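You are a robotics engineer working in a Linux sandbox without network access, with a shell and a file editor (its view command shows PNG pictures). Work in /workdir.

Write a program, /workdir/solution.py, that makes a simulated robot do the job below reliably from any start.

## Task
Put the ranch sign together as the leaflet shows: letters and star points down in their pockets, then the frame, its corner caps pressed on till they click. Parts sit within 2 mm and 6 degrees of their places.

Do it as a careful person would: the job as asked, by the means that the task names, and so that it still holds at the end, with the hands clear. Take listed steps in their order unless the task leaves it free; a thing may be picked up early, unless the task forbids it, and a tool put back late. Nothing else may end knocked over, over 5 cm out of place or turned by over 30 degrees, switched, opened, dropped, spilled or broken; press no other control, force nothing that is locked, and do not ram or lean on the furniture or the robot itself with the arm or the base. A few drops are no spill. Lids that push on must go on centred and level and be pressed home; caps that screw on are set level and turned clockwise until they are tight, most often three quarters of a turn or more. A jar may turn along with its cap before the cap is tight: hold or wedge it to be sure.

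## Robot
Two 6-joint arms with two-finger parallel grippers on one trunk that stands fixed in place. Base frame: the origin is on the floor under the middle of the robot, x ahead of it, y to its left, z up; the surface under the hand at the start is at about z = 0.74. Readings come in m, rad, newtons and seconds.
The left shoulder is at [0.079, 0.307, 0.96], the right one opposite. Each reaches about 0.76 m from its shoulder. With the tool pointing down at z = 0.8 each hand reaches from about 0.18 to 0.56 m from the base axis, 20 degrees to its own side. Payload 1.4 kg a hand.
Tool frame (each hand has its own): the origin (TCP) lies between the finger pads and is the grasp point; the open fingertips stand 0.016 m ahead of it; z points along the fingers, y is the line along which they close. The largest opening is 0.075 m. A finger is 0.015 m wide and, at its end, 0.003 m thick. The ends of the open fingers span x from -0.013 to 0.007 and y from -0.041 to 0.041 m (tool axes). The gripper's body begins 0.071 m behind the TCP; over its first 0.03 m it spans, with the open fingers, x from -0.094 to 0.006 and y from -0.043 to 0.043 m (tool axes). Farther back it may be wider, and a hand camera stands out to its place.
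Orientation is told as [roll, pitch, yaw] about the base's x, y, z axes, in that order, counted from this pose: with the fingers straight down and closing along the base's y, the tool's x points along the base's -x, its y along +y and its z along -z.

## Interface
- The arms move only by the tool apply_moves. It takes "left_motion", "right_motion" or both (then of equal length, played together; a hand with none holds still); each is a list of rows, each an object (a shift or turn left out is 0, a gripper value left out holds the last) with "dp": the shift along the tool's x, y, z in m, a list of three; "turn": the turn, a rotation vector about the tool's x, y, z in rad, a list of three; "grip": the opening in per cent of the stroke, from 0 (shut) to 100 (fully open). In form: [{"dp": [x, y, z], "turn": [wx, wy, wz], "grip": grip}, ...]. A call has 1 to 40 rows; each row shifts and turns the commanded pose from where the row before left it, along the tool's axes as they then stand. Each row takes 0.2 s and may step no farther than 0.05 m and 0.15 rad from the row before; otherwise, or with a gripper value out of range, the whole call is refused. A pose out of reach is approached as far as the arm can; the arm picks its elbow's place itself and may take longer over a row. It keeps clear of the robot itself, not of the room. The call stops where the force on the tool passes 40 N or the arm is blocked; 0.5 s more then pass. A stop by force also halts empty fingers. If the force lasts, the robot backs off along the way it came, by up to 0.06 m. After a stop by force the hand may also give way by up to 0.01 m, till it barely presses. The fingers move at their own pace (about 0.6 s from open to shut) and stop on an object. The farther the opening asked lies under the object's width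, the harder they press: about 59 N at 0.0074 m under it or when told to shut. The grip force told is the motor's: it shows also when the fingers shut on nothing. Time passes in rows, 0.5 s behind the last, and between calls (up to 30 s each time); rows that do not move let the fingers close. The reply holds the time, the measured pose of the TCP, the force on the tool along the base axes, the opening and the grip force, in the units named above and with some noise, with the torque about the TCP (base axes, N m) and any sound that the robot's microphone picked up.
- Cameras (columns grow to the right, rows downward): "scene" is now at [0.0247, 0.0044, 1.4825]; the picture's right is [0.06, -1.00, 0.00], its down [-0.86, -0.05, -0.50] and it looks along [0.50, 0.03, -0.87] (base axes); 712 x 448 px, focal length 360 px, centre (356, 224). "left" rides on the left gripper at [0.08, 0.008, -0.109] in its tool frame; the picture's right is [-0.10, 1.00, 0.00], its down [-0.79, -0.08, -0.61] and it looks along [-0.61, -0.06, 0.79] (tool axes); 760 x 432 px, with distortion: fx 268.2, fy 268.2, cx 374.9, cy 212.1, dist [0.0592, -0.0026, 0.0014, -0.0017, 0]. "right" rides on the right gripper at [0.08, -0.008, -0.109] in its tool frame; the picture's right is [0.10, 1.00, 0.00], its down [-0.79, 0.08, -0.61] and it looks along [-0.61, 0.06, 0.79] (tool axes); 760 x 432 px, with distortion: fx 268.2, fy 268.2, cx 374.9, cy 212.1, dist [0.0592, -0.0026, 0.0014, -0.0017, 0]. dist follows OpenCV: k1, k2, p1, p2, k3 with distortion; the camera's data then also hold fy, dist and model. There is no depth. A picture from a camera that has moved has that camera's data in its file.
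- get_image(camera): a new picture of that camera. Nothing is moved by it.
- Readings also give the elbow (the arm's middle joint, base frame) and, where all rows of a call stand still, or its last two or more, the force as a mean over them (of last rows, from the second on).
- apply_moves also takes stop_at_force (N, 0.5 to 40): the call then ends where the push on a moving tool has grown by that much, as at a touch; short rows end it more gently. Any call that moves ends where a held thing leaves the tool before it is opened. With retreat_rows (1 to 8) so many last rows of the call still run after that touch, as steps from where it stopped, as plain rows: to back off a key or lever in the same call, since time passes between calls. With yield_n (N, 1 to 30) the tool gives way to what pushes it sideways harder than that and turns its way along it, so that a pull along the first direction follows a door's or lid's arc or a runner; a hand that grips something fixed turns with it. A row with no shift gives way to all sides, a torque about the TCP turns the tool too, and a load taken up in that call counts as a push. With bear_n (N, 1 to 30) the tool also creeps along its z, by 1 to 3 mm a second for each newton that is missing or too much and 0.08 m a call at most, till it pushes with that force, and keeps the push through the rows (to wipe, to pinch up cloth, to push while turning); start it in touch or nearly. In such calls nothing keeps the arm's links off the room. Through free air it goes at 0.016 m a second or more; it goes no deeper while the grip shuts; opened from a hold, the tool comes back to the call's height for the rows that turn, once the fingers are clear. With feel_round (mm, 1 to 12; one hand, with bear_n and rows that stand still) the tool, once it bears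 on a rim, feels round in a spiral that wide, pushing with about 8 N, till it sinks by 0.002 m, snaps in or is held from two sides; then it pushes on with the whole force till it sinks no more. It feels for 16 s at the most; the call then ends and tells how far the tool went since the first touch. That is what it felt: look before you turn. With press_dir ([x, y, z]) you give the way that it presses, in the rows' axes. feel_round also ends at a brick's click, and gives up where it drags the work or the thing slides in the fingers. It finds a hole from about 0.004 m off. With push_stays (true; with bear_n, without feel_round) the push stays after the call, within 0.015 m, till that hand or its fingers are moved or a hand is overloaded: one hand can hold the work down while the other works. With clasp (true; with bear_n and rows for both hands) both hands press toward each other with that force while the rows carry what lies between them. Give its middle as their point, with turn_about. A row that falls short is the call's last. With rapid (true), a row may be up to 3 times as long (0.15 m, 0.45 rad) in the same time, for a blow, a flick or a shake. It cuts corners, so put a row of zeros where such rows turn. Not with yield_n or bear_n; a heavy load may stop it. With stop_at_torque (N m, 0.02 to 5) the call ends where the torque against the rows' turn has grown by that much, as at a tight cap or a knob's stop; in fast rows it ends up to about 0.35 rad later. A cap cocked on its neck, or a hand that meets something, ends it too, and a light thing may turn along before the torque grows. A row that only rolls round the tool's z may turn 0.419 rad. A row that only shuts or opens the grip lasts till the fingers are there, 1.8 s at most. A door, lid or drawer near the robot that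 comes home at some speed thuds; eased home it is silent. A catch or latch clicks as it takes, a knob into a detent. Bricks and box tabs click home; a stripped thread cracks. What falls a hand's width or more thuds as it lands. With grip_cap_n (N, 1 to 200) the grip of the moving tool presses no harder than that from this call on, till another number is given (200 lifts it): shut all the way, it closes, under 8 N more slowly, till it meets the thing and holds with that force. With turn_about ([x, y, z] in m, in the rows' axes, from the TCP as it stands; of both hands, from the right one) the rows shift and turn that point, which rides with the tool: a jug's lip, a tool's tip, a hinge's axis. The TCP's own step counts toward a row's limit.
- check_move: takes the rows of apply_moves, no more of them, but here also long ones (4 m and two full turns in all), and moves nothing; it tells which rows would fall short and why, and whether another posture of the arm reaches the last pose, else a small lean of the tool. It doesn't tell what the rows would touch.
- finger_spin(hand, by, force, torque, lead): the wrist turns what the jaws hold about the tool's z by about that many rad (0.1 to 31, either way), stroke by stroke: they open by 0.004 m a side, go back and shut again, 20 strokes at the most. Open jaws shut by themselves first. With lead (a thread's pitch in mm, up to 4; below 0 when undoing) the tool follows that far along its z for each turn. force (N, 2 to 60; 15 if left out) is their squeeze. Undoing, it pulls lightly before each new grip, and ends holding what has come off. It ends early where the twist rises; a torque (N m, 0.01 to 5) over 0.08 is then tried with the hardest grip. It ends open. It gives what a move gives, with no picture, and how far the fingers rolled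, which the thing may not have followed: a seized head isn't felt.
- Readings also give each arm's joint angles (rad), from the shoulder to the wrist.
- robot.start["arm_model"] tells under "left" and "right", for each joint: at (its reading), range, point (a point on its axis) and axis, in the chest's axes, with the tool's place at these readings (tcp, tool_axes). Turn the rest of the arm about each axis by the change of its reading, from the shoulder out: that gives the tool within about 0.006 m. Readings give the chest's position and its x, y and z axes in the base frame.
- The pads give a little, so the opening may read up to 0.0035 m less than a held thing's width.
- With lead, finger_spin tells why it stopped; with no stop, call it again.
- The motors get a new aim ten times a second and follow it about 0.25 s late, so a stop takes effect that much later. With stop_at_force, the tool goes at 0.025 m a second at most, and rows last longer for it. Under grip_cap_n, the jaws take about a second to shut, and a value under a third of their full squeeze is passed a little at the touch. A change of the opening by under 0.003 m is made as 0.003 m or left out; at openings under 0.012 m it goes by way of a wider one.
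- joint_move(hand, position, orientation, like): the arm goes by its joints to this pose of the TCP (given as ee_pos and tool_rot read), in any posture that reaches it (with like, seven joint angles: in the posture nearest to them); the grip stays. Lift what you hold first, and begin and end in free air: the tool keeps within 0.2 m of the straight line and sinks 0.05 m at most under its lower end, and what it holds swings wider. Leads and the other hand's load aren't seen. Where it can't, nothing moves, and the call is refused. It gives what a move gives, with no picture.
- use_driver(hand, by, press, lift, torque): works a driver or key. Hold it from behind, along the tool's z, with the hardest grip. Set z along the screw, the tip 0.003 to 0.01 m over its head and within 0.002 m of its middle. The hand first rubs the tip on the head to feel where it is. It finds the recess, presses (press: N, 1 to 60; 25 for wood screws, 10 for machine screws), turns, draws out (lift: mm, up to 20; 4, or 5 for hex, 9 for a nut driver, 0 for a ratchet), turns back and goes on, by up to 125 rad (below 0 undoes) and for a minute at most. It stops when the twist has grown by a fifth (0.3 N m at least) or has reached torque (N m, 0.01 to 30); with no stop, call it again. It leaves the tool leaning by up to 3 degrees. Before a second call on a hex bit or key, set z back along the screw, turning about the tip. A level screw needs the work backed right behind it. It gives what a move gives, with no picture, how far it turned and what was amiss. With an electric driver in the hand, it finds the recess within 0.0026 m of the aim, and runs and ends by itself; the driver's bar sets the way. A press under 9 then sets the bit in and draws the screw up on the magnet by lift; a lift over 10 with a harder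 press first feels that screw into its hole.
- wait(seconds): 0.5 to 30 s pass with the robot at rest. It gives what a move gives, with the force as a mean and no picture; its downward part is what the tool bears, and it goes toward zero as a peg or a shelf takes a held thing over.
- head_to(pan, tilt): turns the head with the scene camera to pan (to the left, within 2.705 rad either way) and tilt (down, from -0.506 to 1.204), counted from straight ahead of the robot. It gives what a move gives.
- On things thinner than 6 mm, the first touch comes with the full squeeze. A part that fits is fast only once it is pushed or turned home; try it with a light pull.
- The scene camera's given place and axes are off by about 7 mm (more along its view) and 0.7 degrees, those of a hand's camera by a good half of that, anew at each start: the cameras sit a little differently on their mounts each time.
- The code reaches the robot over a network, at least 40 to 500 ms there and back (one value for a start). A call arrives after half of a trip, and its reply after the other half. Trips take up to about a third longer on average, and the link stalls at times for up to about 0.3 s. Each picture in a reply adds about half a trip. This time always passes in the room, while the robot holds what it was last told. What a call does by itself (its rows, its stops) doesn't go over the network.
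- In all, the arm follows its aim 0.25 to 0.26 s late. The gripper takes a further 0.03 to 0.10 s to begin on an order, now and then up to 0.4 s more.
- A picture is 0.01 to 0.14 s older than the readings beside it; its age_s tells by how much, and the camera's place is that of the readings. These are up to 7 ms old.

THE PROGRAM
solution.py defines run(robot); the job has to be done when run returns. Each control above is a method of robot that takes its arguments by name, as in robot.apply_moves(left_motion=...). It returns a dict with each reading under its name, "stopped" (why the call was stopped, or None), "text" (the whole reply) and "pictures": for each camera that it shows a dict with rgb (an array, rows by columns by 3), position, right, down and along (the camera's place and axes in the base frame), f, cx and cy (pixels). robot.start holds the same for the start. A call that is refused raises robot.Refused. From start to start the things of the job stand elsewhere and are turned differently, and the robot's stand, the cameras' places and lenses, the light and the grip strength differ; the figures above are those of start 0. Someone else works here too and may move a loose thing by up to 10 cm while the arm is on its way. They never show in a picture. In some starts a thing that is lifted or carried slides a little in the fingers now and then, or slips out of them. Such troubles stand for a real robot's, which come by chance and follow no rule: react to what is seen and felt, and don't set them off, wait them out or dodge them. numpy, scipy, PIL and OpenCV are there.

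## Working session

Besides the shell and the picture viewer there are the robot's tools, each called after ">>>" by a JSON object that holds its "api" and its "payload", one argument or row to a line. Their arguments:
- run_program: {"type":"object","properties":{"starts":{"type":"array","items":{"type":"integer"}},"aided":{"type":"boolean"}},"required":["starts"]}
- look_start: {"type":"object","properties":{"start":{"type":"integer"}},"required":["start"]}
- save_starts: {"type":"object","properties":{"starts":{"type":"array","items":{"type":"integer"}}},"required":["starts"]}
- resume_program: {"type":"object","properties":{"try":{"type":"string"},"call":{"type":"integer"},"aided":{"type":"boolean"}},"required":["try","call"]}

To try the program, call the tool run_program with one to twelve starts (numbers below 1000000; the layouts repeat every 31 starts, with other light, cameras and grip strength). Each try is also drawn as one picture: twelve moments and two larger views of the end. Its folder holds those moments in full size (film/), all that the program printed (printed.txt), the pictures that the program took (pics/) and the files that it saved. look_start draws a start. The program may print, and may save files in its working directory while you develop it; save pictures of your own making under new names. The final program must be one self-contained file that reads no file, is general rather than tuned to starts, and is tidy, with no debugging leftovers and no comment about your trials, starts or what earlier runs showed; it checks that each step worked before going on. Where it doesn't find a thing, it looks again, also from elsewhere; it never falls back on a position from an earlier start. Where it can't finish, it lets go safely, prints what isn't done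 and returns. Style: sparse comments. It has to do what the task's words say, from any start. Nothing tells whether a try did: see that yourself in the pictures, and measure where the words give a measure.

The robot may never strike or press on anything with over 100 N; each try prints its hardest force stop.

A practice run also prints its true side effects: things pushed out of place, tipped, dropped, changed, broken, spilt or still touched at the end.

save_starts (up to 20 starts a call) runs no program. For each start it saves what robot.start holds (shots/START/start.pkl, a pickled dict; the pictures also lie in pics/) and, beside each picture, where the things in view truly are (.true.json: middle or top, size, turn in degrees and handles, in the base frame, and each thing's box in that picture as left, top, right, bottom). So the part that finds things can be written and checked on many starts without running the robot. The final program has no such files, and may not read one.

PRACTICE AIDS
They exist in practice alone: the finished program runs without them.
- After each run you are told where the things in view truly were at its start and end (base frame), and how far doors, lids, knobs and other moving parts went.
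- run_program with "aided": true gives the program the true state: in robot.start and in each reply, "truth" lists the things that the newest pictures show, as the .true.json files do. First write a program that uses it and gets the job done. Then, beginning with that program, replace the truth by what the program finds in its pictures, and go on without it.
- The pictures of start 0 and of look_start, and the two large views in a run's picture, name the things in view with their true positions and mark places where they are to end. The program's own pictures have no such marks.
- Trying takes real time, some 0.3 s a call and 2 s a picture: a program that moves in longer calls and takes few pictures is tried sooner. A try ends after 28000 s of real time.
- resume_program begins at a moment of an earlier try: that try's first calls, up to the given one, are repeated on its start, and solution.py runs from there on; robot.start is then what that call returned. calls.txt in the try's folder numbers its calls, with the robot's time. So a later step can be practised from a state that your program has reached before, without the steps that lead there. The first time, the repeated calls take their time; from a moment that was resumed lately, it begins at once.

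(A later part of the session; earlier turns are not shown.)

```bash
cd /workdir; cat src/g_survey.py; cat dev/rp.py | head -80
```

```text
# ---------------------------------------------------------------- the table from the head's camera

CELL = 0.002
TABLE = np.array([(-0.64, -0.218), (0.64, -0.218), (0.64, 0.46), (-0.64, 0.46)])


def ramp(x, zero, one):
    return np.clip((x - zero) / (one - zero), 0, 1).astype(np.float32)


def disc(size):
    return cv2.getStructuringElement(cv2.MORPH_ELLIPSE, (size, size))


def blobs(mask, least):
    _, labels, stats, _ = cv2.connectedComponentsWithStats(mask.astype(np.uint8))
    return [np.argwhere(labels == k)[:, ::-1] for k in np.argsort(-stats[:, 4]) if k and stats[k, 4] >= least]


class Chart:
    """A picture laid flat on a level plane; columns run along x and rows along y."""

    def __init__(self, view, camera, low, high, z, cell=CELL):
        self.eye, self.low, self.z, self.cell = camera[:3, 3], np.array(low), z, cell
        self.xy = np.stack(np.meshgrid(*(np.arange(a, b, cell) for a, b in zip(low, high))), -1)
        uv = view.project(apply(inv(camera), np.insert(self.xy, 2, z, -1)))
        self.rgb, self.seen = view.read(uv.clip(-1e4, 1e4), view.rgb), view.inside(uv)

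    def cast(self, X, z):
        """Where the rays through these points meet another height."""
        return self.eye + (X - self.eye) * (self.eye[2] - z) / np.maximum(self.eye[2] - X[..., 2:], 0.02)

    def cells(self, X):
        return (self.cast(X, self.z)[..., :2] - self.low) / self.cell

    def point(self, cell, z):
        return self.cast(np.insert(self.low + np.array(cell) * self.cell, 2, self.z, -1), z)

    def cover(self, X, grow=0):
        mask = np.zeros(self.seen.shape, np.uint8)
        cv2.fillConvexPoly(mask, np.round(hull(self.cells(X))).astype(np.int32), 1)
        return cv2.dilate(mask, disc(1 + 2 * grow)) > 0

    def turned(self, image, yaw):
        """The image turned so that the direction yaw runs along its rows, and the way back."""
        size = int(np.hypot(*image.shape))
        M = np.c_[rz(yaw)[:2, :2], np.array(image.shape[::-1]) / 2 - rz(yaw)[:2, :2] @ (size / 2, size / 2)]
        return cv2.warpAffine(image, M, (size, size), flags=cv2.INTER_LINEAR | cv2.WARP_INVERSE_MAP), M


def best_of(score):
    _, top, _, at = cv2.minMaxLoc(score)
    return top, np.array(at, float)


def find_board(view):
    chart = Chart(view, view.told, (0.22, -0.4), (0.85, 0.5), FACE_Z, 0.004)
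    r, g, b = np.moveaxis(chart.rgb / np.median(chart.rgb[chart.seen], 0), -1, 0)
    brown, found = np.float32((r > 1.25 * b) & (r > 1.1 * g) & chart.seen), []
    for yaw in np.arange(-120, -59, 4) * DEG:
        image, back = chart.turned(brown, yaw)
        top, at = best_of(2 * cv2.blur(image, (89, 67)) - cv2.blur(image, (99, 77)))
        found.append((top, yaw, *chart.point(back @ (*at, 1), FACE_Z)))
    _, yaw, x, y, z = max(found)
    return flat(x, y, z, yaw)


class Survey:
    """Finds the loose parts, and whatever else stands on the table, by their colours and outlines."""

    def __init__(self, view, bench=None, hands=(), camera=None, kinds=KINDS):
        self.view, self.bench, self.kinds = view, bench or Bench(find_board(view)), kinds
        self.camera = self.aim_camera(bench is None) if camera is None else camera
        if self.camera is None:
            return
        bench = self.bench
        table = apply(bench.board, np.insert(TABLE, 2, TABLE_Z - FACE_Z, 1))
        chart = self.chart = Chart(view, self.camera, table.min(0)[:2] - 0.05, table.max(0)[:2] + 0.03, FACE_Z)
        self.known = (chart.cover(table) | chart.cover(table + (0, 0, 0.018))) & chart.seen
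        self.board = chart.cover(apply(bench.board, BOARD.V), 1)
        r, g, b = np.moveaxis(chart.rgb / self.table_grey(), -1, 0)
        brightest = np.maximum(r, np.maximum(g, b))
        self.cream, self.red = ramp(np.minimum(g, b), 1.12, 1.42), ramp(r - 1.9 * g + 0.5 * b, -0.1, 0.2)
        self.wood = ramp(r - b, 0.25, 0.5) * ramp(g, 0.7, 0.9) * ramp(np.abs(b / (g + 0.01) - 0.68), 0.17, 0.1)
        self.dark = ramp(brightest, 0.72, 0.5) * ramp(r - b, 0.2, 0.08)
        self.vivid = brightest - np.minimum(r, np.minimum(g, b)) > 0.35
        self.known &= cv2.morphologyEx(np.uint8(brightest < 0.62) * ~self.board, cv2.MORPH_OPEN, disc(17)) == 0
        if camera is None:
            bench.leaflet = self.find_leaflet() or bench.leaflet
        if bench.leaflet:
            self.known &= ~chart.cover(bench.leaflet.sheet, 2)
        for points in hands:
            self.known &= ~chart.cover(points, 3)
        for part in bench.parts:
            if part.kind.whole in kinds:
                self.known &= ~chart.cover(apply(part.T, part.kind.shape.V), 1)

    def aim_camera(self, first):
        """Where the camera is, by the board's outline. The first picture fixes the board's own place."""
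        bench, told = self.bench, self.view.told
        rows = [row for row in bench.scenery(told) if row[2] is True or row[2].place is not None]
        fit = self.view.fit([row[:2] for row in rows], range(len(rows)), inv(told) @ bench.board,
                            spread(15, 15, 8, 0.7, 0.7, 2), (16, 8, 3, 2), 3)
        if fit.share < 0.4:
            return None
        if first:
            bench.board = level(told @ fit.T, FACE_Z)
        return bench.board @ inv(fit.T)

    def table_grey(self):
        rgb, free = self.chart.rgb, self.known & ~self.board
        grey = np.median(rgb[free], 0)
        n = rgb / grey
        bare = np.float32(free & (np.ptp(n, axis=-1) < 0.15) & (n[..., 1] > 0.6) & (n[..., 1] < 1.25))
        return (cv2.blur(rgb * bare[..., None], (41, 41)) + 0.1 * grey) / (cv2.blur(bare, (41, 41)) + 0.1)[..., None]

    def find_leaflet(self):
        """The upright white sheet, as an obstacle that leans back from its foot."""
        view, chart = self.view, self.chart
        grey = np.median(chart.rgb[self.known & ~self.board], 0)
        white = np.uint8((view.even > np.minimum(1.35 * grey, 235)).all(-1))
        white[int(0.62 * view.h):] = 0
        for pixels in blobs(white, 1500)[:3]:
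            outline = np.float32(hull(pixels))
            quad = cv2.approxPolyDP(outline, 0.03 * cv2.arcLength(outline, True), True)[:, 0]
            if len(quad) != 4:
                continue
            quad = quad[np.argsort(-quad[:, 1])]
            rays = apply(self.camera, np.c_[(quad - view.c) / view.f, np.ones(4)])
            A, B, C, D = chart.cast(rays, TABLE_Z)
            if not 0.2 < norm(A - B) < 0.6 or norm(A + B - 2 * self.bench.board[:3, 3]) > 0.9:
                continue
            top = np.clip(chart.eye[2] - (chart.eye[2] - TABLE_Z) * norm(A - B) / norm(C - D), 0.9, 1.1)
            C, D = chart.cast(rays[2:], top)
            along = (B - A) / norm(B - A)
            normal = np.cross(along, (C + D - A - B) / 2)
            normal *= np.sign(normal @ (chart.eye - A)) / norm(normal)
            back = -0.25 * normal[:2] / norm(normal[:2])
            feet = [A[:2] - 0.005 * along[:2], B[:2] + 0.005 * along[:2]]
            block = Block(feet + [p + back for p in feet], top, (normal, normal @ A + 0.005))
            block.sheet = np.array([A, B, C, D])
            return block

    def stencil(self, kind, T, origin, size):
        """Weights for a part's look at T: for its top or whole outline, and against a rim round it."""
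        X, fine = apply(T, kind.shape.V), np.zeros((4 * size, 4 * size), np.uint8)
        cells = self.chart.cells(X) - origin
        loops = [cells[loop] for loop in kind.shape.faces[-1][0]] if kind in LETTER_KINDS else [hull(cells)]
        cv2.fillPoly(fine, [np.round(4 * loop + 1.5).astype(np.int32) for loop in loops], 255)
        inside = cv2.GaussianBlur(cv2.resize(fine, (size, size), interpolation=cv2.INTER_AREA) / np.float32(255),
                                  (0, 0), 0.6)
        weights = (2 * inside - 1) * cv2.dilate(np.uint8(inside > 0.5), disc(7))
        return np.float32(weights / np.abs(weights).sum())

    def small_parts(self, kinds, colour):
        """Candidates as (score, part) at each patch of this colour."""
        chart, found = self.chart, []
        size = 2 * int(kinds[0].radius / CELL + 9)
        field = np.pad((2 * colour - 1) * self.known, size)
        solid = cv2.morphologyEx(np.uint8(colour * self.known > 0.5), cv2.MORPH_OPEN, disc(3))
        for cells in blobs(cv2.morphologyEx(solid, cv2.MORPH_CLOSE, disc(5)), 25)[:14]:
            middle = cells.mean(0).round()
            low, high = np.minimum(cells.min(0) + 3, middle - 6), np.maximum(cells.max(0) - 3, middle + 6)
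            (x0, y0), (x1, y1) = (low + size // 2).astype(int), (high + 3 * size // 2).astype(int)
            floor = self.bench.floor(chart.point(middle, FACE_Z + 0.01))
            spot = chart.point(middle, floor + 0.012)
            for kind in kinds:
                yaws = np.arange(0, kind.period or 1e-6, 7.5 * DEG)
                scores = np.array([cv2.matchTemplate(field[y0:y1, x0:x1], self.stencil(
                    kind, flat(*spot[:2], floor, yaw), middle - size // 2, size), cv2.TM_CCORR) for yaw in yaws])
                for _ in range(1 + int(len(cells) * CELL ** 2 > 2.2 * kind.radius ** 2) * 2):
                    k, j, i = np.unravel_index(scores.argmax(), scores.shape)
                    at = chart.point(low + (i, j), floor + 0.012)
                    found.append((scores[k, j, i], Part(kind, flat(*at[:2], floor, yaws[k]))))
                    scores[:, max(j - 6, 0):j + 7, max(i - 6, 0):i + 7] = -1
        return found

    def rails(self):
        chart, found = self.chart, []
        face = chart.cover(apply(self.bench.board, np.insert(box(0.16, 0.114), 2, 0, 1)), 0)
        field = np.float32((2 * self.wood - 1) * (self.known & (face | ~self.board)))
        field = cv2.resize(field, None, fx=0.5, fy=0.5, interpolation=cv2.INTER_AREA)
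        for yaw in np.arange(0, 180, 1.5) * DEG:
            image, back = chart.turned(field, yaw)
            for kind in (LONG, SHORT):
                n = 2 * int(kind.outline[:, 0].max() / CELL / 2) + 1
                inside, longer, wider = (cv2.boxFilter(image, -1, size, normalize=False)
                                         for size in ((n, 5), (n + 12, 5), (n, 9)))
                score = (0.5 * inside / (5 * n) - 0.3 * (longer - inside) / 60 - 0.2 * (wider - inside) / (4 * n))
                score[inside < 0.3 * 5 * n] = 0
                for _ in range(3):
                    top, at = best_of(score)
                    if top < 0.4:
                        break
                    cv2.rectangle(score, tuple((at - (n, 3)).astype(int)), tuple((at + (n, 3)).astype(int)), 0, -1)
                    cell = 2 * (back @ (*at, 1)) + 0.5
                    floor = self.bench.floor(chart.point(cell, FACE_Z + 0.016))
                    found.append((top, Part(kind, flat(*chart.point(cell, floor + 0.016)[:2], floor, yaw))))
        return found

    def loose_parts(self):
        """The best candidates that don't overlap, no more of a kind than are still to be placed."""
        found = (self.small_parts(LETTER_KINDS, self.cream) + self.small_parts([STAR], self.red)
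                 + self.small_parts([CAP], self.dark) + self.rails())
        parts, taken = [], np.zeros(self.known.shape, bool)
        for score, part in sorted(found, key=lambda row: -row[0]):
            kind = part.kind
            if (score < 0.45 or kind not in self.kinds or any(alike(p, part) for p in self.bench.ruled_out)
                    or sum(p.kind.whole is kind for p in parts + self.bench.parts) >= len(kind.places)):
                continue
            cover = self.chart.cover(apply(part.T, np.insert(kind.outline, 2, kind.height, 1)))
            if (cover & taken).sum() < 0.25 * cover.sum():
                part.score = score  #DEV
                parts.append(part)
                taken |= cover
        return parts

    def obstacles(self, parts):
        chart, rest = self.chart, (self.vivid | (self.cream > 0.5)) & self.known & ~self.board
        for part in parts:
            rest &= ~chart.cover(apply(part.T, part.kind.shape.V), 4)
        things = [chart.point(cells, TABLE_Z + 0.012)[:, :2] for cells in blobs(cv2.erode(np.uint8(rest), disc(3)), 60)]
        return [Block(grown(hull(P), 0.003), TABLE_Z + 0.045) for P in things]
from common import *
KN={k.name:k for k in KINDS}; KN.update(enumerate(KINDS+TUMBLED))
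_c={}
def data(run):
    if run not in _c: _c[run]=pickle.load(open(f'/workdir/runs/{run}/log.pkl','rb'))
    return _c[run]
def pic(run,n):
    l=data(run)['log'][n-1]; (c,p),=l['reply']['pictures'].items(); p=dict(p)
    k=sum(l['name']=='get_image' for l in data(run)['log'][:n-1])
    f=sorted((f for f in glob.glob(f'/workdir/runs/{run}/pics/*.png') if '/000_' not in f),key=lambda f:int(f.split('/')[-1].split('_')[0]))[k]; assert f.endswith(c+'.png')
    p['rgb']=cv2.imread(f)[...,::-1]; return p
class FA:
    at=Arm.at
def sight(run,n):
    s=[s for s in data(run)['sights'] if s['n']==n][0]
    b=Bench(s['board'])
    for name,T,place in s['parts']: p=Part(KN[name],T); p.place=place; b.parts.append(p)
    a=FA(); a.side=s['side']; a.sign=1 if a.side=='left' else -1; a.body=Body(a.sign); a.body.z,a.body.P,a.body.q,a.body.spot=s['z'].copy(),s['P'].copy(),s['q'],s['spot']
    a.width,a.grasp,a.taken=s['width'],s['grasp'],s['taken']; a.held=None if s['held'] is None else b.parts[s['held']]
    v=View(pic(run,n)); a.picture=lambda:v
    return Sight(b,a)
def show(S,scale=1,roi=None): return overlay(S.view,[r[:2] for r in S.expected(S.body.camera())],scale,roi)
if __name__=='__main__':
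    t=[]; opt=dict(n=2,scale=.85,roi=None,board=True,hand=True,raw=False); opt.update(eval('dict(%s)'%(sys.argv[2] if len(sys.argv)>2 else '')))
    for run,idx in eval(sys.argv[1]):
        for n in idx:
            S=sight(run,n)
            if opt['board']: S.board()
            if opt['hand'] and S.arm.held: S.in_hand()
            if opt['raw']: t.append(label(overlay(S.view,[],opt['scale'],opt['roi']),f'{run} {n}'))
            t.append(label(show(S,opt['scale'],opt['roi']),f'{run} {n}'))
    save('a',montage(t,opt['n']))
```

```bash
cd /workdir; python - <<'E'
import glob,cv2,numpy as np
run='runs/051_start239'
calls=[l.split() for l in open(run+'/calls.txt')]
g=[c for c in calls if c[3]=='get_image']
fs=sorted((f for f in glob.glob(run+'/pics/*.png') if '/000_' not in f),key=lambda f:int(f.split('/')[-1].split('_')[0]))
print(len(g),len(fs))
m={int(c[0]):(f,c[1]) for c,f in zip(g,fs)}
sel=[370,392,394,397,399,420,422,425,427,429,431,434]
t=[]
for n in sel:
    im=cv2.imread(m[n][0]); im=cv2.resize(im,(640,364))
    cv2.putText(im,f'{n} {m[n][1]} {m[n][0].split("/")[-1]}',(5,20),0,0.6,(0,255,255),2); t.append(im)
cv2.imwrite('view/a.png',np.vstack([np.hstack(t[i:i+3]) for i in range(0,12,3)]))
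E
cat src/f_bench.py
```

```text
172 172


# ---------------------------------------------------------------- what lies where


class Part:
    """A part is sure once a hand has seen or set it close by, and doubted while it may have tumbled."""

    def __init__(self, kind, T):
        self.kind, self.T, self.shown, self.place = kind, T, T, None
        self.sure, self.doubted = False, False

    @property
    def shape(self):
        return self.kind.shape if self.place is None else self.kind.sunk


def alike(a, b):
    return a.kind.whole is b.kind.whole and norm((a.T - b.T)[:2, 3]) < 0.015


def twins(kind, T):
    """The poses in which the part looks the same."""
    return np.array([T @ pose(rz(a)) for a in np.arange(0, 2 * np.pi - 1e-6, kind.period or 10 * DEG)])


def outline_at(outline, T):
    return outline @ T[:2, :2].T + T[:2, 3]


class Block:
    """A convex obstacle with upright sides, under a level top and perhaps a slope (normal, offset)."""

    def __init__(self, corners, top, slope=None, give=0.0):
        P = self.corners = hull(np.array(corners, float))
        n = (np.roll(P, -1, 0) - P)[:, ::-1] * (1, -1)
        self.normals = n / np.linalg.norm(n, axis=1, keepdims=True)
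        self.offsets, self.top, self.slope = (self.normals * P).sum(1) - give, top, slope

    def beside(self, X):
        return (X[..., :2] @ self.normals.T - self.offsets).max(-1)

    def gap(self, X):
        gap = np.maximum(self.beside(X), X[..., 2] - self.top)
        return gap if self.slope is None else np.maximum(gap, X @ self.slope[0] - self.slope[1])


def level(T, z=None):
    return flat(T[0, 3], T[1, 3], T[2, 3] if z is None else z, yaw_of(T))


class Bench:
    """The board and the parts, in a frame that the board defines and that is close to the base frame."""

    def __init__(self, board):
        self.board, self.parts, self.others, self.leaflet, self.ruled_out = board, [], [], None, []

    def goal(self, kind, place):
        return self.board @ kind.places[place]

    def placed(self, kind):
        return {p.place: p for p in self.parts if p.kind is kind and p.place is not None}

    def loose(self, kinds=KINDS):
        return [p for p in self.parts if p.kind.whole in kinds and p.place is None]

    def open_places(self, kind):
        return [k for k in range(len(kind.places)) if k not in self.placed(kind)]

    def lacking(self, kinds):
        return [kind for kind in kinds for _ in self.open_places(kind)]

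    def pinned(self, part):
        """For a rail that hangs on a pin, close to an open place: that place and the rail's pose in it."""
        holes = np.outer((-1, 1), (part.kind.outline[:, 0].max() - 0.011, 0, 0))
        for place in self.open_places(part.kind) if part.kind in RAILS else ():
            for T in twins(part.kind, self.goal(part.kind, place)):
                off = np.linalg.norm((apply(part.T, holes) - apply(T, holes))[:, :2], axis=1)
                if off.min() < 0.007 and off.max() < 0.016:
                    return place, T

    def floor(self, xy):
        u, v = np.abs(apply(inv(self.board), (xy[0], xy[1], 0))[:2])
        tops = [p.T[2, 3] + p.kind.height for p in self.parts if p.place is not None and p.kind in RAILS
                and (np.abs(apply(inv(p.T), (xy[0], xy[1], 0))[:2]) < p.kind.outline.max(0)).all()]
        return max(tops + [FACE_Z if u < 0.160 and v < 0.114 else TABLE_Z])

    def blocks(self, without=None):
        B = self.board
        blocks = [Block(outline_at(box(179, 133) * MM, B), FACE_Z - 0.008),
                  Block(outline_at(box(160, 114) * MM, B), FACE_Z - 0.001),
                  Block(box(0.165, 0.43), 0.895),
                  Block(outline_at(box(0.1, 1) + (0.76, 0), B), 2.0)]
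        blocks += [Block(outline_at(circle(4, x, y, 8) * MM, B), FACE_Z + PIN_TOP * MM) for x, y in PINS]
        blocks += [Block(outline_at(p.kind.outline, p.T), p.T[2, 3] + min(p.kind.height, 0.018),
                         give=0.002 * (p.place is not None)) for p in self.parts if p is not without]
        return blocks + self.others + [self.leaflet] * bool(self.leaflet)

    def scenery(self, camera, without=None):
        """Shapes in painting order as (shape, pose in the camera's frame, part); True stands for the board."""
        eye, back = camera[:3, 3], inv(camera)
        rank = {SHORT: 1, LONG: 2, CAP: 4}
        rows = [(-1, 0, BOARD, self.board, True)]
        rows += [(4 * (p.T[2, 3] > FACE_Z + 0.003) if p.place is None else rank.get(p.kind, 0),
                  -norm(p.T[:3, 3] - eye), p.shape, p.T, p) for p in self.parts if p is not without]
        for x, y in PINS:
            foot = 16 if int(y < 0) in self.placed(LONG) else 8 if int(x < 0) in self.placed(SHORT) else 0
            rows.append((3, 0, PIN[foot], self.board @ shift(x * MM, y * MM), True))
        return [(shape, back @ T, owner) for _, _, shape, T, owner in sorted(rows, key=lambda r: r[:2])]


class Sight:
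    """A picture of a hand's camera, with all that is expected in it."""

    def __init__(self, bench, arm):
        self.bench, self.arm, self.body = bench, arm, arm.body
        self.view = arm.picture()
        self.hand = [gripper_shape(outlines, arm.sign, arm.width) for outlines in (FINGERS, PALM)]
        keep_sight(self)  #DEV

    def expected(self, camera):
        arm, hand = self.arm, inv(self.body.mount())
        rows = self.bench.scenery(camera, arm.held) + [(self.hand[0], hand, arm)]
        if arm.held:
            rows.append((arm.held.shape, hand @ arm.grasp, arm.held))
        return [r for r in rows + [(self.hand[1], hand, arm)]
                if r[2] is arm or self.view.inside(self.view.project(apply(r[1], r[0].V)), -150).any()]

    def fit(self, owners, frame, cov, reaches, gap=2.0, camera=None):
        rows = self.expected(self.body.camera() if camera is None else camera)
        moving = [k for k, r in enumerate(rows) if any(r[2] is o for o in owners)]
        if not moving:
            return Fit(frame)
        return self.view.fit([r[:2] for r in rows], moving, frame, cov, reaches, gap)

    def own_hand(self):
        """Learns where the lens sits from the gripper's outline."""
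        body, hand = self.body, inv(self.body.mount())
        fit = self.view.fit([(shape, hand) for shape in self.hand], [0, 1], np.eye(4),
                            spread(2.5, 2.5, 4, 0.3, 0.3, 0.3), (24, 10, 3, 2))
        if fit.share > 0.5:
            seen = body.mount()
            noise = fit.cov + np.diag(spread(0.2, 0.2, 0.4, 0.06, 0.06, 0.06) ** 2)
            body.learn(lambda z: inv(body.mount(z)) @ seen, fit.T, noise)
        return fit.share > 0.5

    def board(self, tries=2):
        """Finds the board and learns from it where the arm is."""
        body, board = self.body, self.bench.board

        def seen(z):
            return inv(body.camera(z)) @ board

        cov = 2 * body.doubt(seen) + np.diag(spread(0.5, 0.5, 0.5, 0.1, 0.1, 0.1) ** 2)
        root, rng, best = np.linalg.cholesky(cov), np.random.default_rng(1), Fit(None)
        owners = [True] + [p for p in self.bench.parts if p.place is not None]
        unsure = np.sqrt(np.trace(cov[:3, :3])) > 0.008
        for k in range(tries):
            frame = seen(body.z) @ to_pose(0.6 * (k > 0) * root @ rng.standard_normal(6))
            reaches = (40, 20, 8, 3, 2) if unsure else (20, 8, 3, 2) if k else (8, 3, 2)
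            fit = self.fit(owners, frame, cov * (1 + 3 * (k > 0)), reaches, 4.0, board @ inv(frame))
            if fit.share > best.share and fit.count > 80:
                best = fit
            if best.share > 0.55:
                break
        before = body.hand(body.q)  #DEV
        found = best.share > 0.42 or best.share > 0.33 and best.count > 450
        if found:
            body.learn(seen, best.T, 2 * best.cov)
        note('b%.2f/%d' % (best.share, best.count), *(('d%.1f' % (1e3 * norm((body.hand(body.q) - before)[:3, 3])),) if best.count else ()), end=' ')  #DEV
        return found

    def lying(self, part):
        """Finds the marked part, and learns where it lies."""
        body = self.body

        def seen(z):
            return inv(body.camera(z)) @ body.marked(z)

        frame, fits = seen(body.z), []
        cov = 2 * body.doubt(seen) + np.diag(spread(0.7, 0.7, 0.7, 0.3, 0.3, 0.5 * bool(part.kind.period) + 0.01) ** 2)
        loose = 2 * np.sqrt(cov[:2, :2].trace() / 2 + cov[5, 5] * part.kind.radius ** 2 / 4)
        reach = int(np.clip(loose * self.view.f / max(frame[2, 3], 0.1), 8, 36))
        for k in (0, -1, 1, -2, 2) if part.kind in RAILS else (0,):
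            slide = shift(k * np.sqrt(cov[0, 0]))
            part.T = body.marked() @ slide
            fits.append(self.fit([part], frame @ slide, cov, (reach, 8, 3, 2)[int(reach < 12):]))
        fit, part.T = max(fits, key=lambda fit: fit.merit), body.marked()
        found = fit.merit > 0.47 if part.kind in RAILS else fit.share > 0.4
        if found:
            ray = inv(frame)[:3, 3]
            noise = 2 * fit.cov + np.diag(spread(0.3, 0.3, 0.3, 2, 2, 0.5) ** 2)
            noise[:3, :3] += np.outer(ray, ray) * 0.025 ** 2
            body.learn(seen, fit.T, noise)
        note('p%.2f/%d' % (fit.share, fit.count), mmdeg(inv(part.T) @ body.marked())[[0, 1, 5]], end=' ')  #DEV
        part.T = body.marked()
        return found

    def bore(self, T):
        """For a cap at T: 1 if its dark bore shows, -1 if it ought to but doesn't, 0 if it faces away."""
        if T[:3, 2] @ T[:3, 3] < 0.3 * norm(T[:3, 3]):
            return 0
        rings = apply(T, np.insert([circle(2), circle(7.2)], 2, 0, 2) * MM)
        inner, outer = self.view.read(self.view.project(rings), self.view.rgb).sum(-1)
        return 1 if np.percentile(inner, 30) < 0.4 * np.percentile(outer, 30) else -1

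    def recognise(self, part):
        """Tries each way that the part may lie or lean, and takes on the one that shows best."""
        camera, whole, floor = self.body.camera(), part.kind.whole, self.bench.floor(part.T[:2, 3])
        rail, upright, start = whole in RAILS, part.kind is whole, level(part.T, floor)
        step, turn = (np.pi, 2) if rail else (30 * DEG, 12)

        def attempt(kind, T, lift, tilt):
            part.kind, part.T = kind, T
            tilts = np.roll((tilt, tilt / (1 + 3 * rail)), int(kind is not whole))
            sigma = spread(5, 5, lift, *tilts, turn if kind.period else 0.01)
            fit = self.fit([part], inv(camera) @ T, sigma, (20, 8, 3, 2))
            score = fit.merit + (0.04 if kind is whole else -0.06) if rail else fit.share * fit.count / (fit.count + 15)
            if whole is CAP and kind is not CAP:
                score += 0.2 * self.bore(fit.T @ kind.upright)
            return score, kind, camera @ fit.T

        lies = [whole] + [kind for kind in TUMBLED if kind.whole is whole]
        tries = [attempt(kind, start @ pose(rz(yaw + np.pi / 2 * (rail and (kind is whole) != upright))), 2, 1.5)
                 for kind in lies for yaw in np.arange(0, kind.period or 1e-6, step)]
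        tries.sort(key=lambda row: -row[0])
        score, kind, T = tries[0]
        T = level(T, floor)
        note('r', [(round(s, 2), ([whole] + TUMBLED).index(k)) for s, k, _ in tries[:4]], end=' ')  #DEV
        if score < 0.66 or rail and kind is not whole:
            leaning = max((attempt(k, shift(z=up) @ U, 5, 12) for _, k, U in tries[:4] if k is whole or not rail
                           for up in (0, 0.008)), key=lambda row: row[0])
            note('lean %.2f' % leaning[0], round(tilt_of(leaning[2]) / DEG), end=' ')  #DEV
            if leaning[0] > score + 0.08 * (kind is whole or not rail):
                score, kind, T = leaning
        part.kind, part.T = kind, T
        return score > 0.42

    def in_hand(self):
        """Finds the held part between the pads, where it was taken or where it has slid to."""
        arm, mount = self.arm, self.body.mount()

        def attempt(slide, turn, sigma, *reaches):
            arm.grasp = pose(ry(turn * DEG), slide * np.cross((0, 1, 0), arm.taken[:3, 2])) @ arm.taken
            return self.fit([arm.held], inv(mount) @ arm.grasp, carried(sigma, arm.grasp), (*reaches, 8, 3, 2))

        def moved(fit):
            return norm(to_vec(mount @ fit.T @ inv(arm.taken)) / spread(4, 4, 4, 8, 8, 8))

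        def lead(other):
            likely = arm.held.kind in RAILS and moved(other) < moved(fit) + 0.5
            return other.merit - fit.merit - (0.02 if likely else 0.08)

        fit = attempt(0, 0, spread(1.5, 0.5, 1.5, 0.7, 2, 1))
        note('h%.2f' % fit.share, end='')  #DEV
        if fit.count and fit.share < 0.7:
            others = [attempt(0, turn, spread(5, 1, 5, 2, 8, 3), 24) for turn in (-12, 0, 12)]
            others += [attempt(slide * MM, 0, spread(4, 0.5, 1.5, 0.7, 2, 1), 16) for slide in (-12, -5, 5, 12)]
            other = max(others, key=lead)
            note('|%.2f' % other.share, end='')  #DEV
            if lead(other) > 0 and other.share > 0.3:
                fit = other
                note(' SLID', mmdeg(mount @ fit.T @ inv(arm.taken)), end=' ')  #DEV
                arm.taken = mount @ fit.T
        note('', mmdeg(mount @ fit.T @ inv(arm.taken)), end=' ')  #DEV
        arm.grasp = mount @ fit.T if fit.share > 0.25 else arm.taken

    def rise(self, part):
        """How far the part's highest corner stands above its place, and the pose in which it shows."""
        kind, camera, home, place = part.kind, self.body.camera(), part.T, part.place

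        def height(fit):
            return apply(inv(home) @ camera @ fit.T, np.insert(kind.outline, 2, 0, 1))[:, 2].max()

        tilts = np.minimum(0.003 / np.abs(kind.outline).max(0)[::-1], 0.07)
        fit = self.fit([part], inv(camera) @ home, np.r_[0.0004, 0.0004, 0.003, tilts, 0.0004 / kind.radius], (8, 3, 2))
        bar = fit.merit + 0.1
        for up, pitch in ((8, 0), (17, 0), (8, 3), (8, -3)) if kind in RAILS else ():
            part.T, part.place = home @ pose(ry(pitch * DEG), (0, 0, up * MM)), None
            perched = self.fit([part], inv(camera) @ part.T, spread(5, 3, 3, 2, 1, 1.5), (20, 8, 3, 2))
            if perched.merit > bar and height(perched) > 0.006 and tilt_of(camera @ perched.T) < 0.12:
                fit, bar = perched, perched.merit
        part.T, part.place = home, place
        note('s%.2f/%d rise %.1f' % (fit.share, fit.count, height(fit) * 1e3), end=' ')  #DEV
        return (height(fit), camera @ fit.T) if fit.share > (0.35 if kind in RAILS else 0.52) else (np.inf, home)
```

View /workdir/view/a.png

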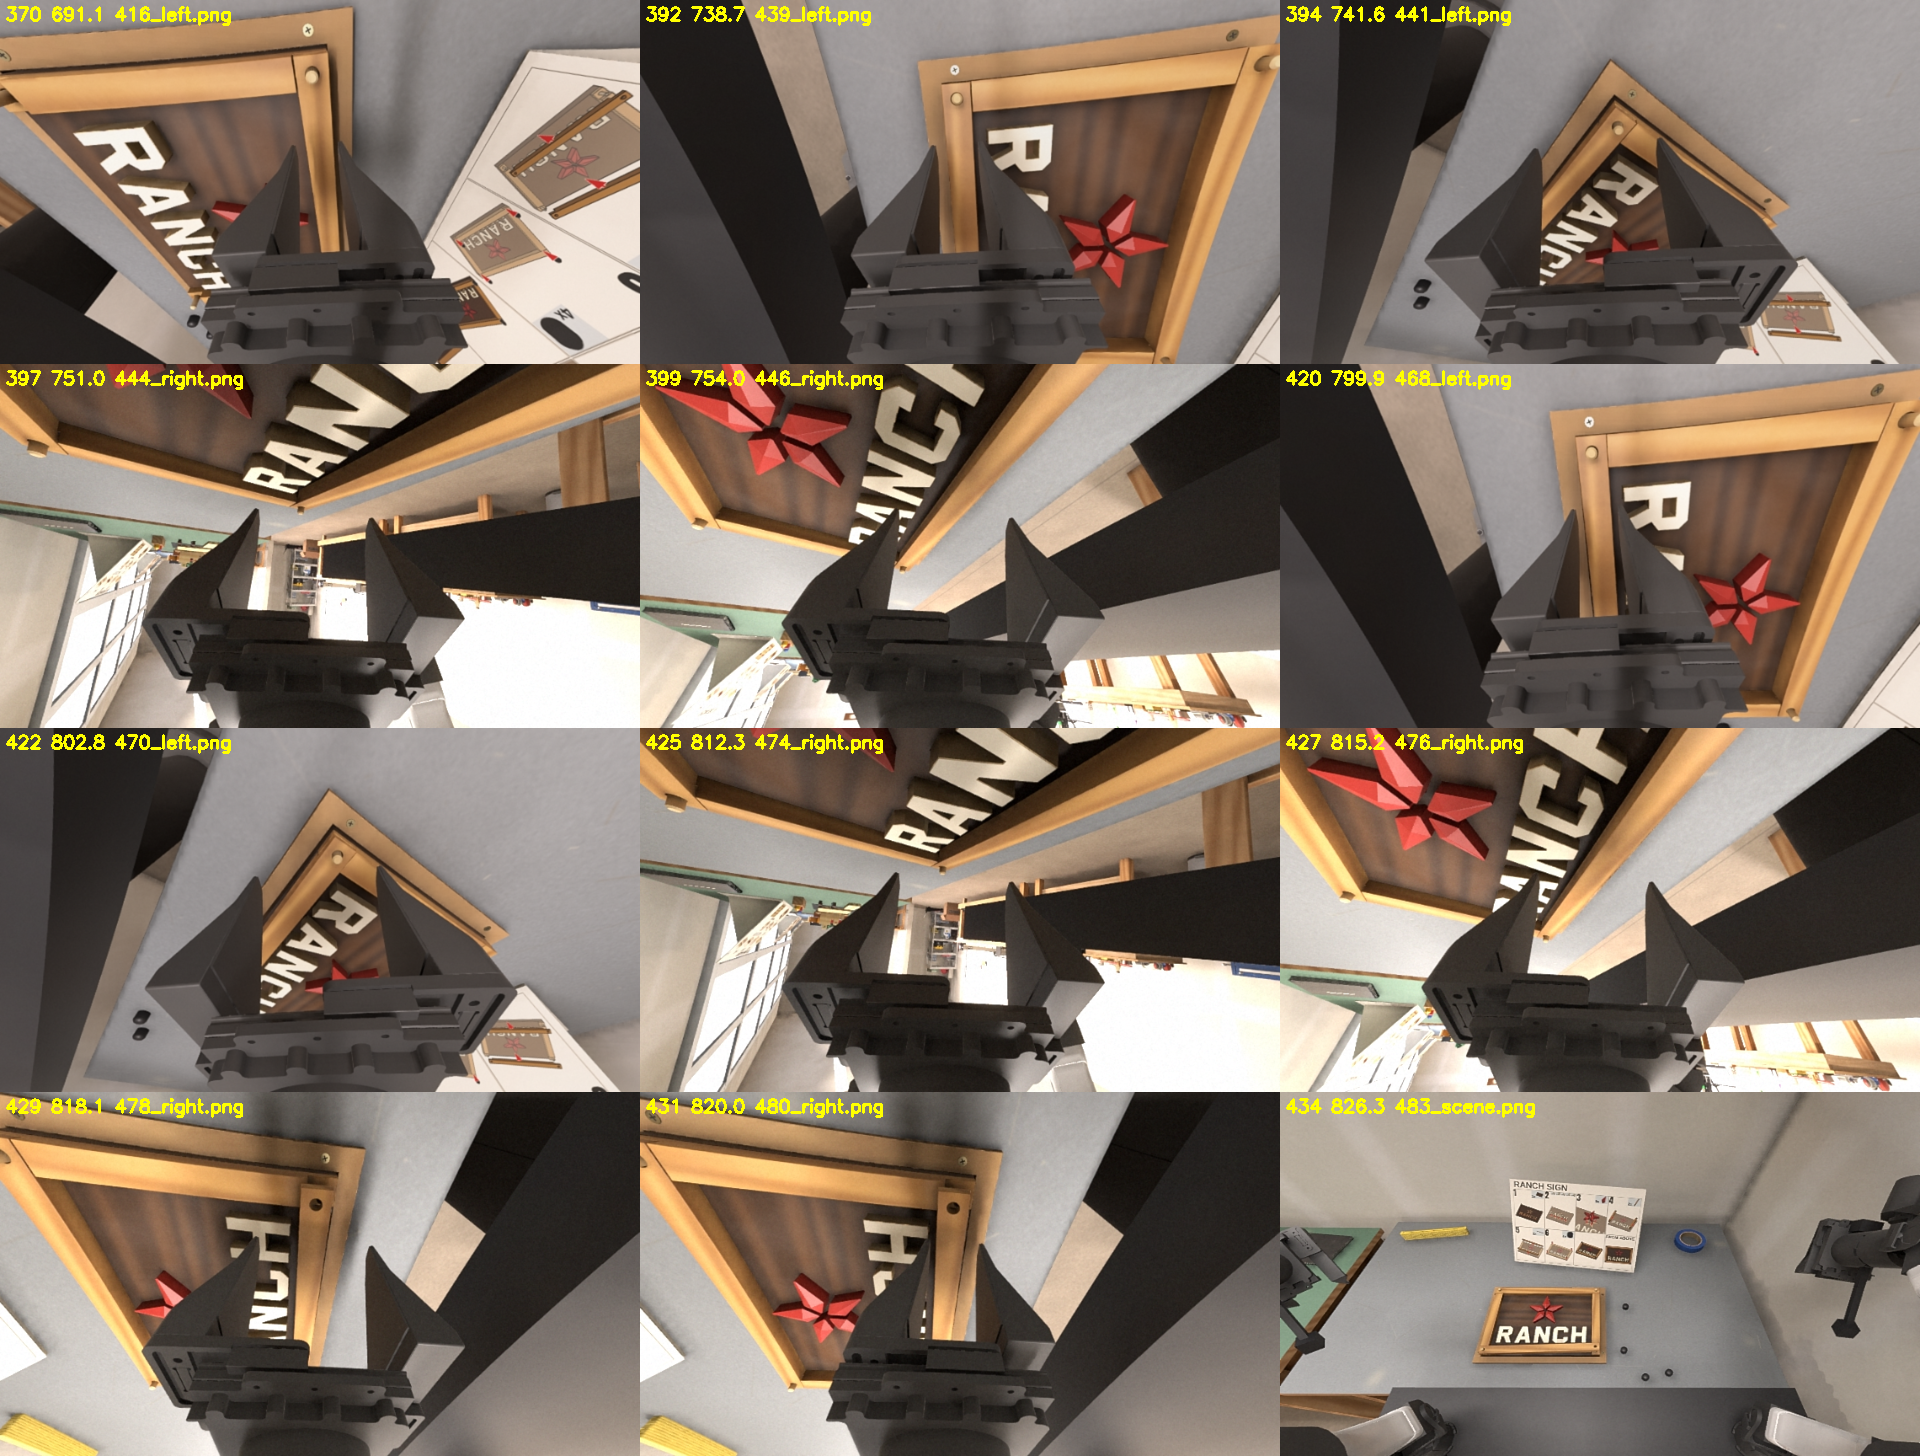

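```bash
cd /workdir; cat > dev/fp.py <<'E'
import glob,cv2,sys,numpy as np
run='/workdir/runs/'+sys.argv[1]
calls=[l.split() for l in open(run+'/calls.txt')]
g=[c for c in calls if c[3]=='get_image']
fs=sorted((f for f in glob.glob(run+'/pics/*.png') if '/000_' not in f),key=lambda f:int(f.split('/')[-1].split('_')[0]))
m={int(c[0]):(f,c[1]) for c,f in zip(g,fs)}
sel=eval(sys.argv[2]); sel=[n for n in sel if n in m]
w=int(sys.argv[3]) if len(sys.argv)>3 else 4
W=1920//w; H=int(W*432/760)
t=[]
for n in sel:
    im=cv2.resize(cv2.imread(m[n][0]),(W,H),interpolation=cv2.INTER_AREA)
    cv2.putText(im,f'{n} {m[n][1]} {m[n][0].split("_")[-1][:-4]}',(5,20),0,0.6,(0,255,255),2); t.append(im)
while len(t)%w: t.append(t[0]*0)
cv2.imwrite('/workdir/view/a.png',np.vstack([np.hstack(t[i:i+w]) for i in range(0,len(t),w)]))
E
python dev/fp.py 051_start239 'range(584,661)' 4
```

```text
(no output)
```

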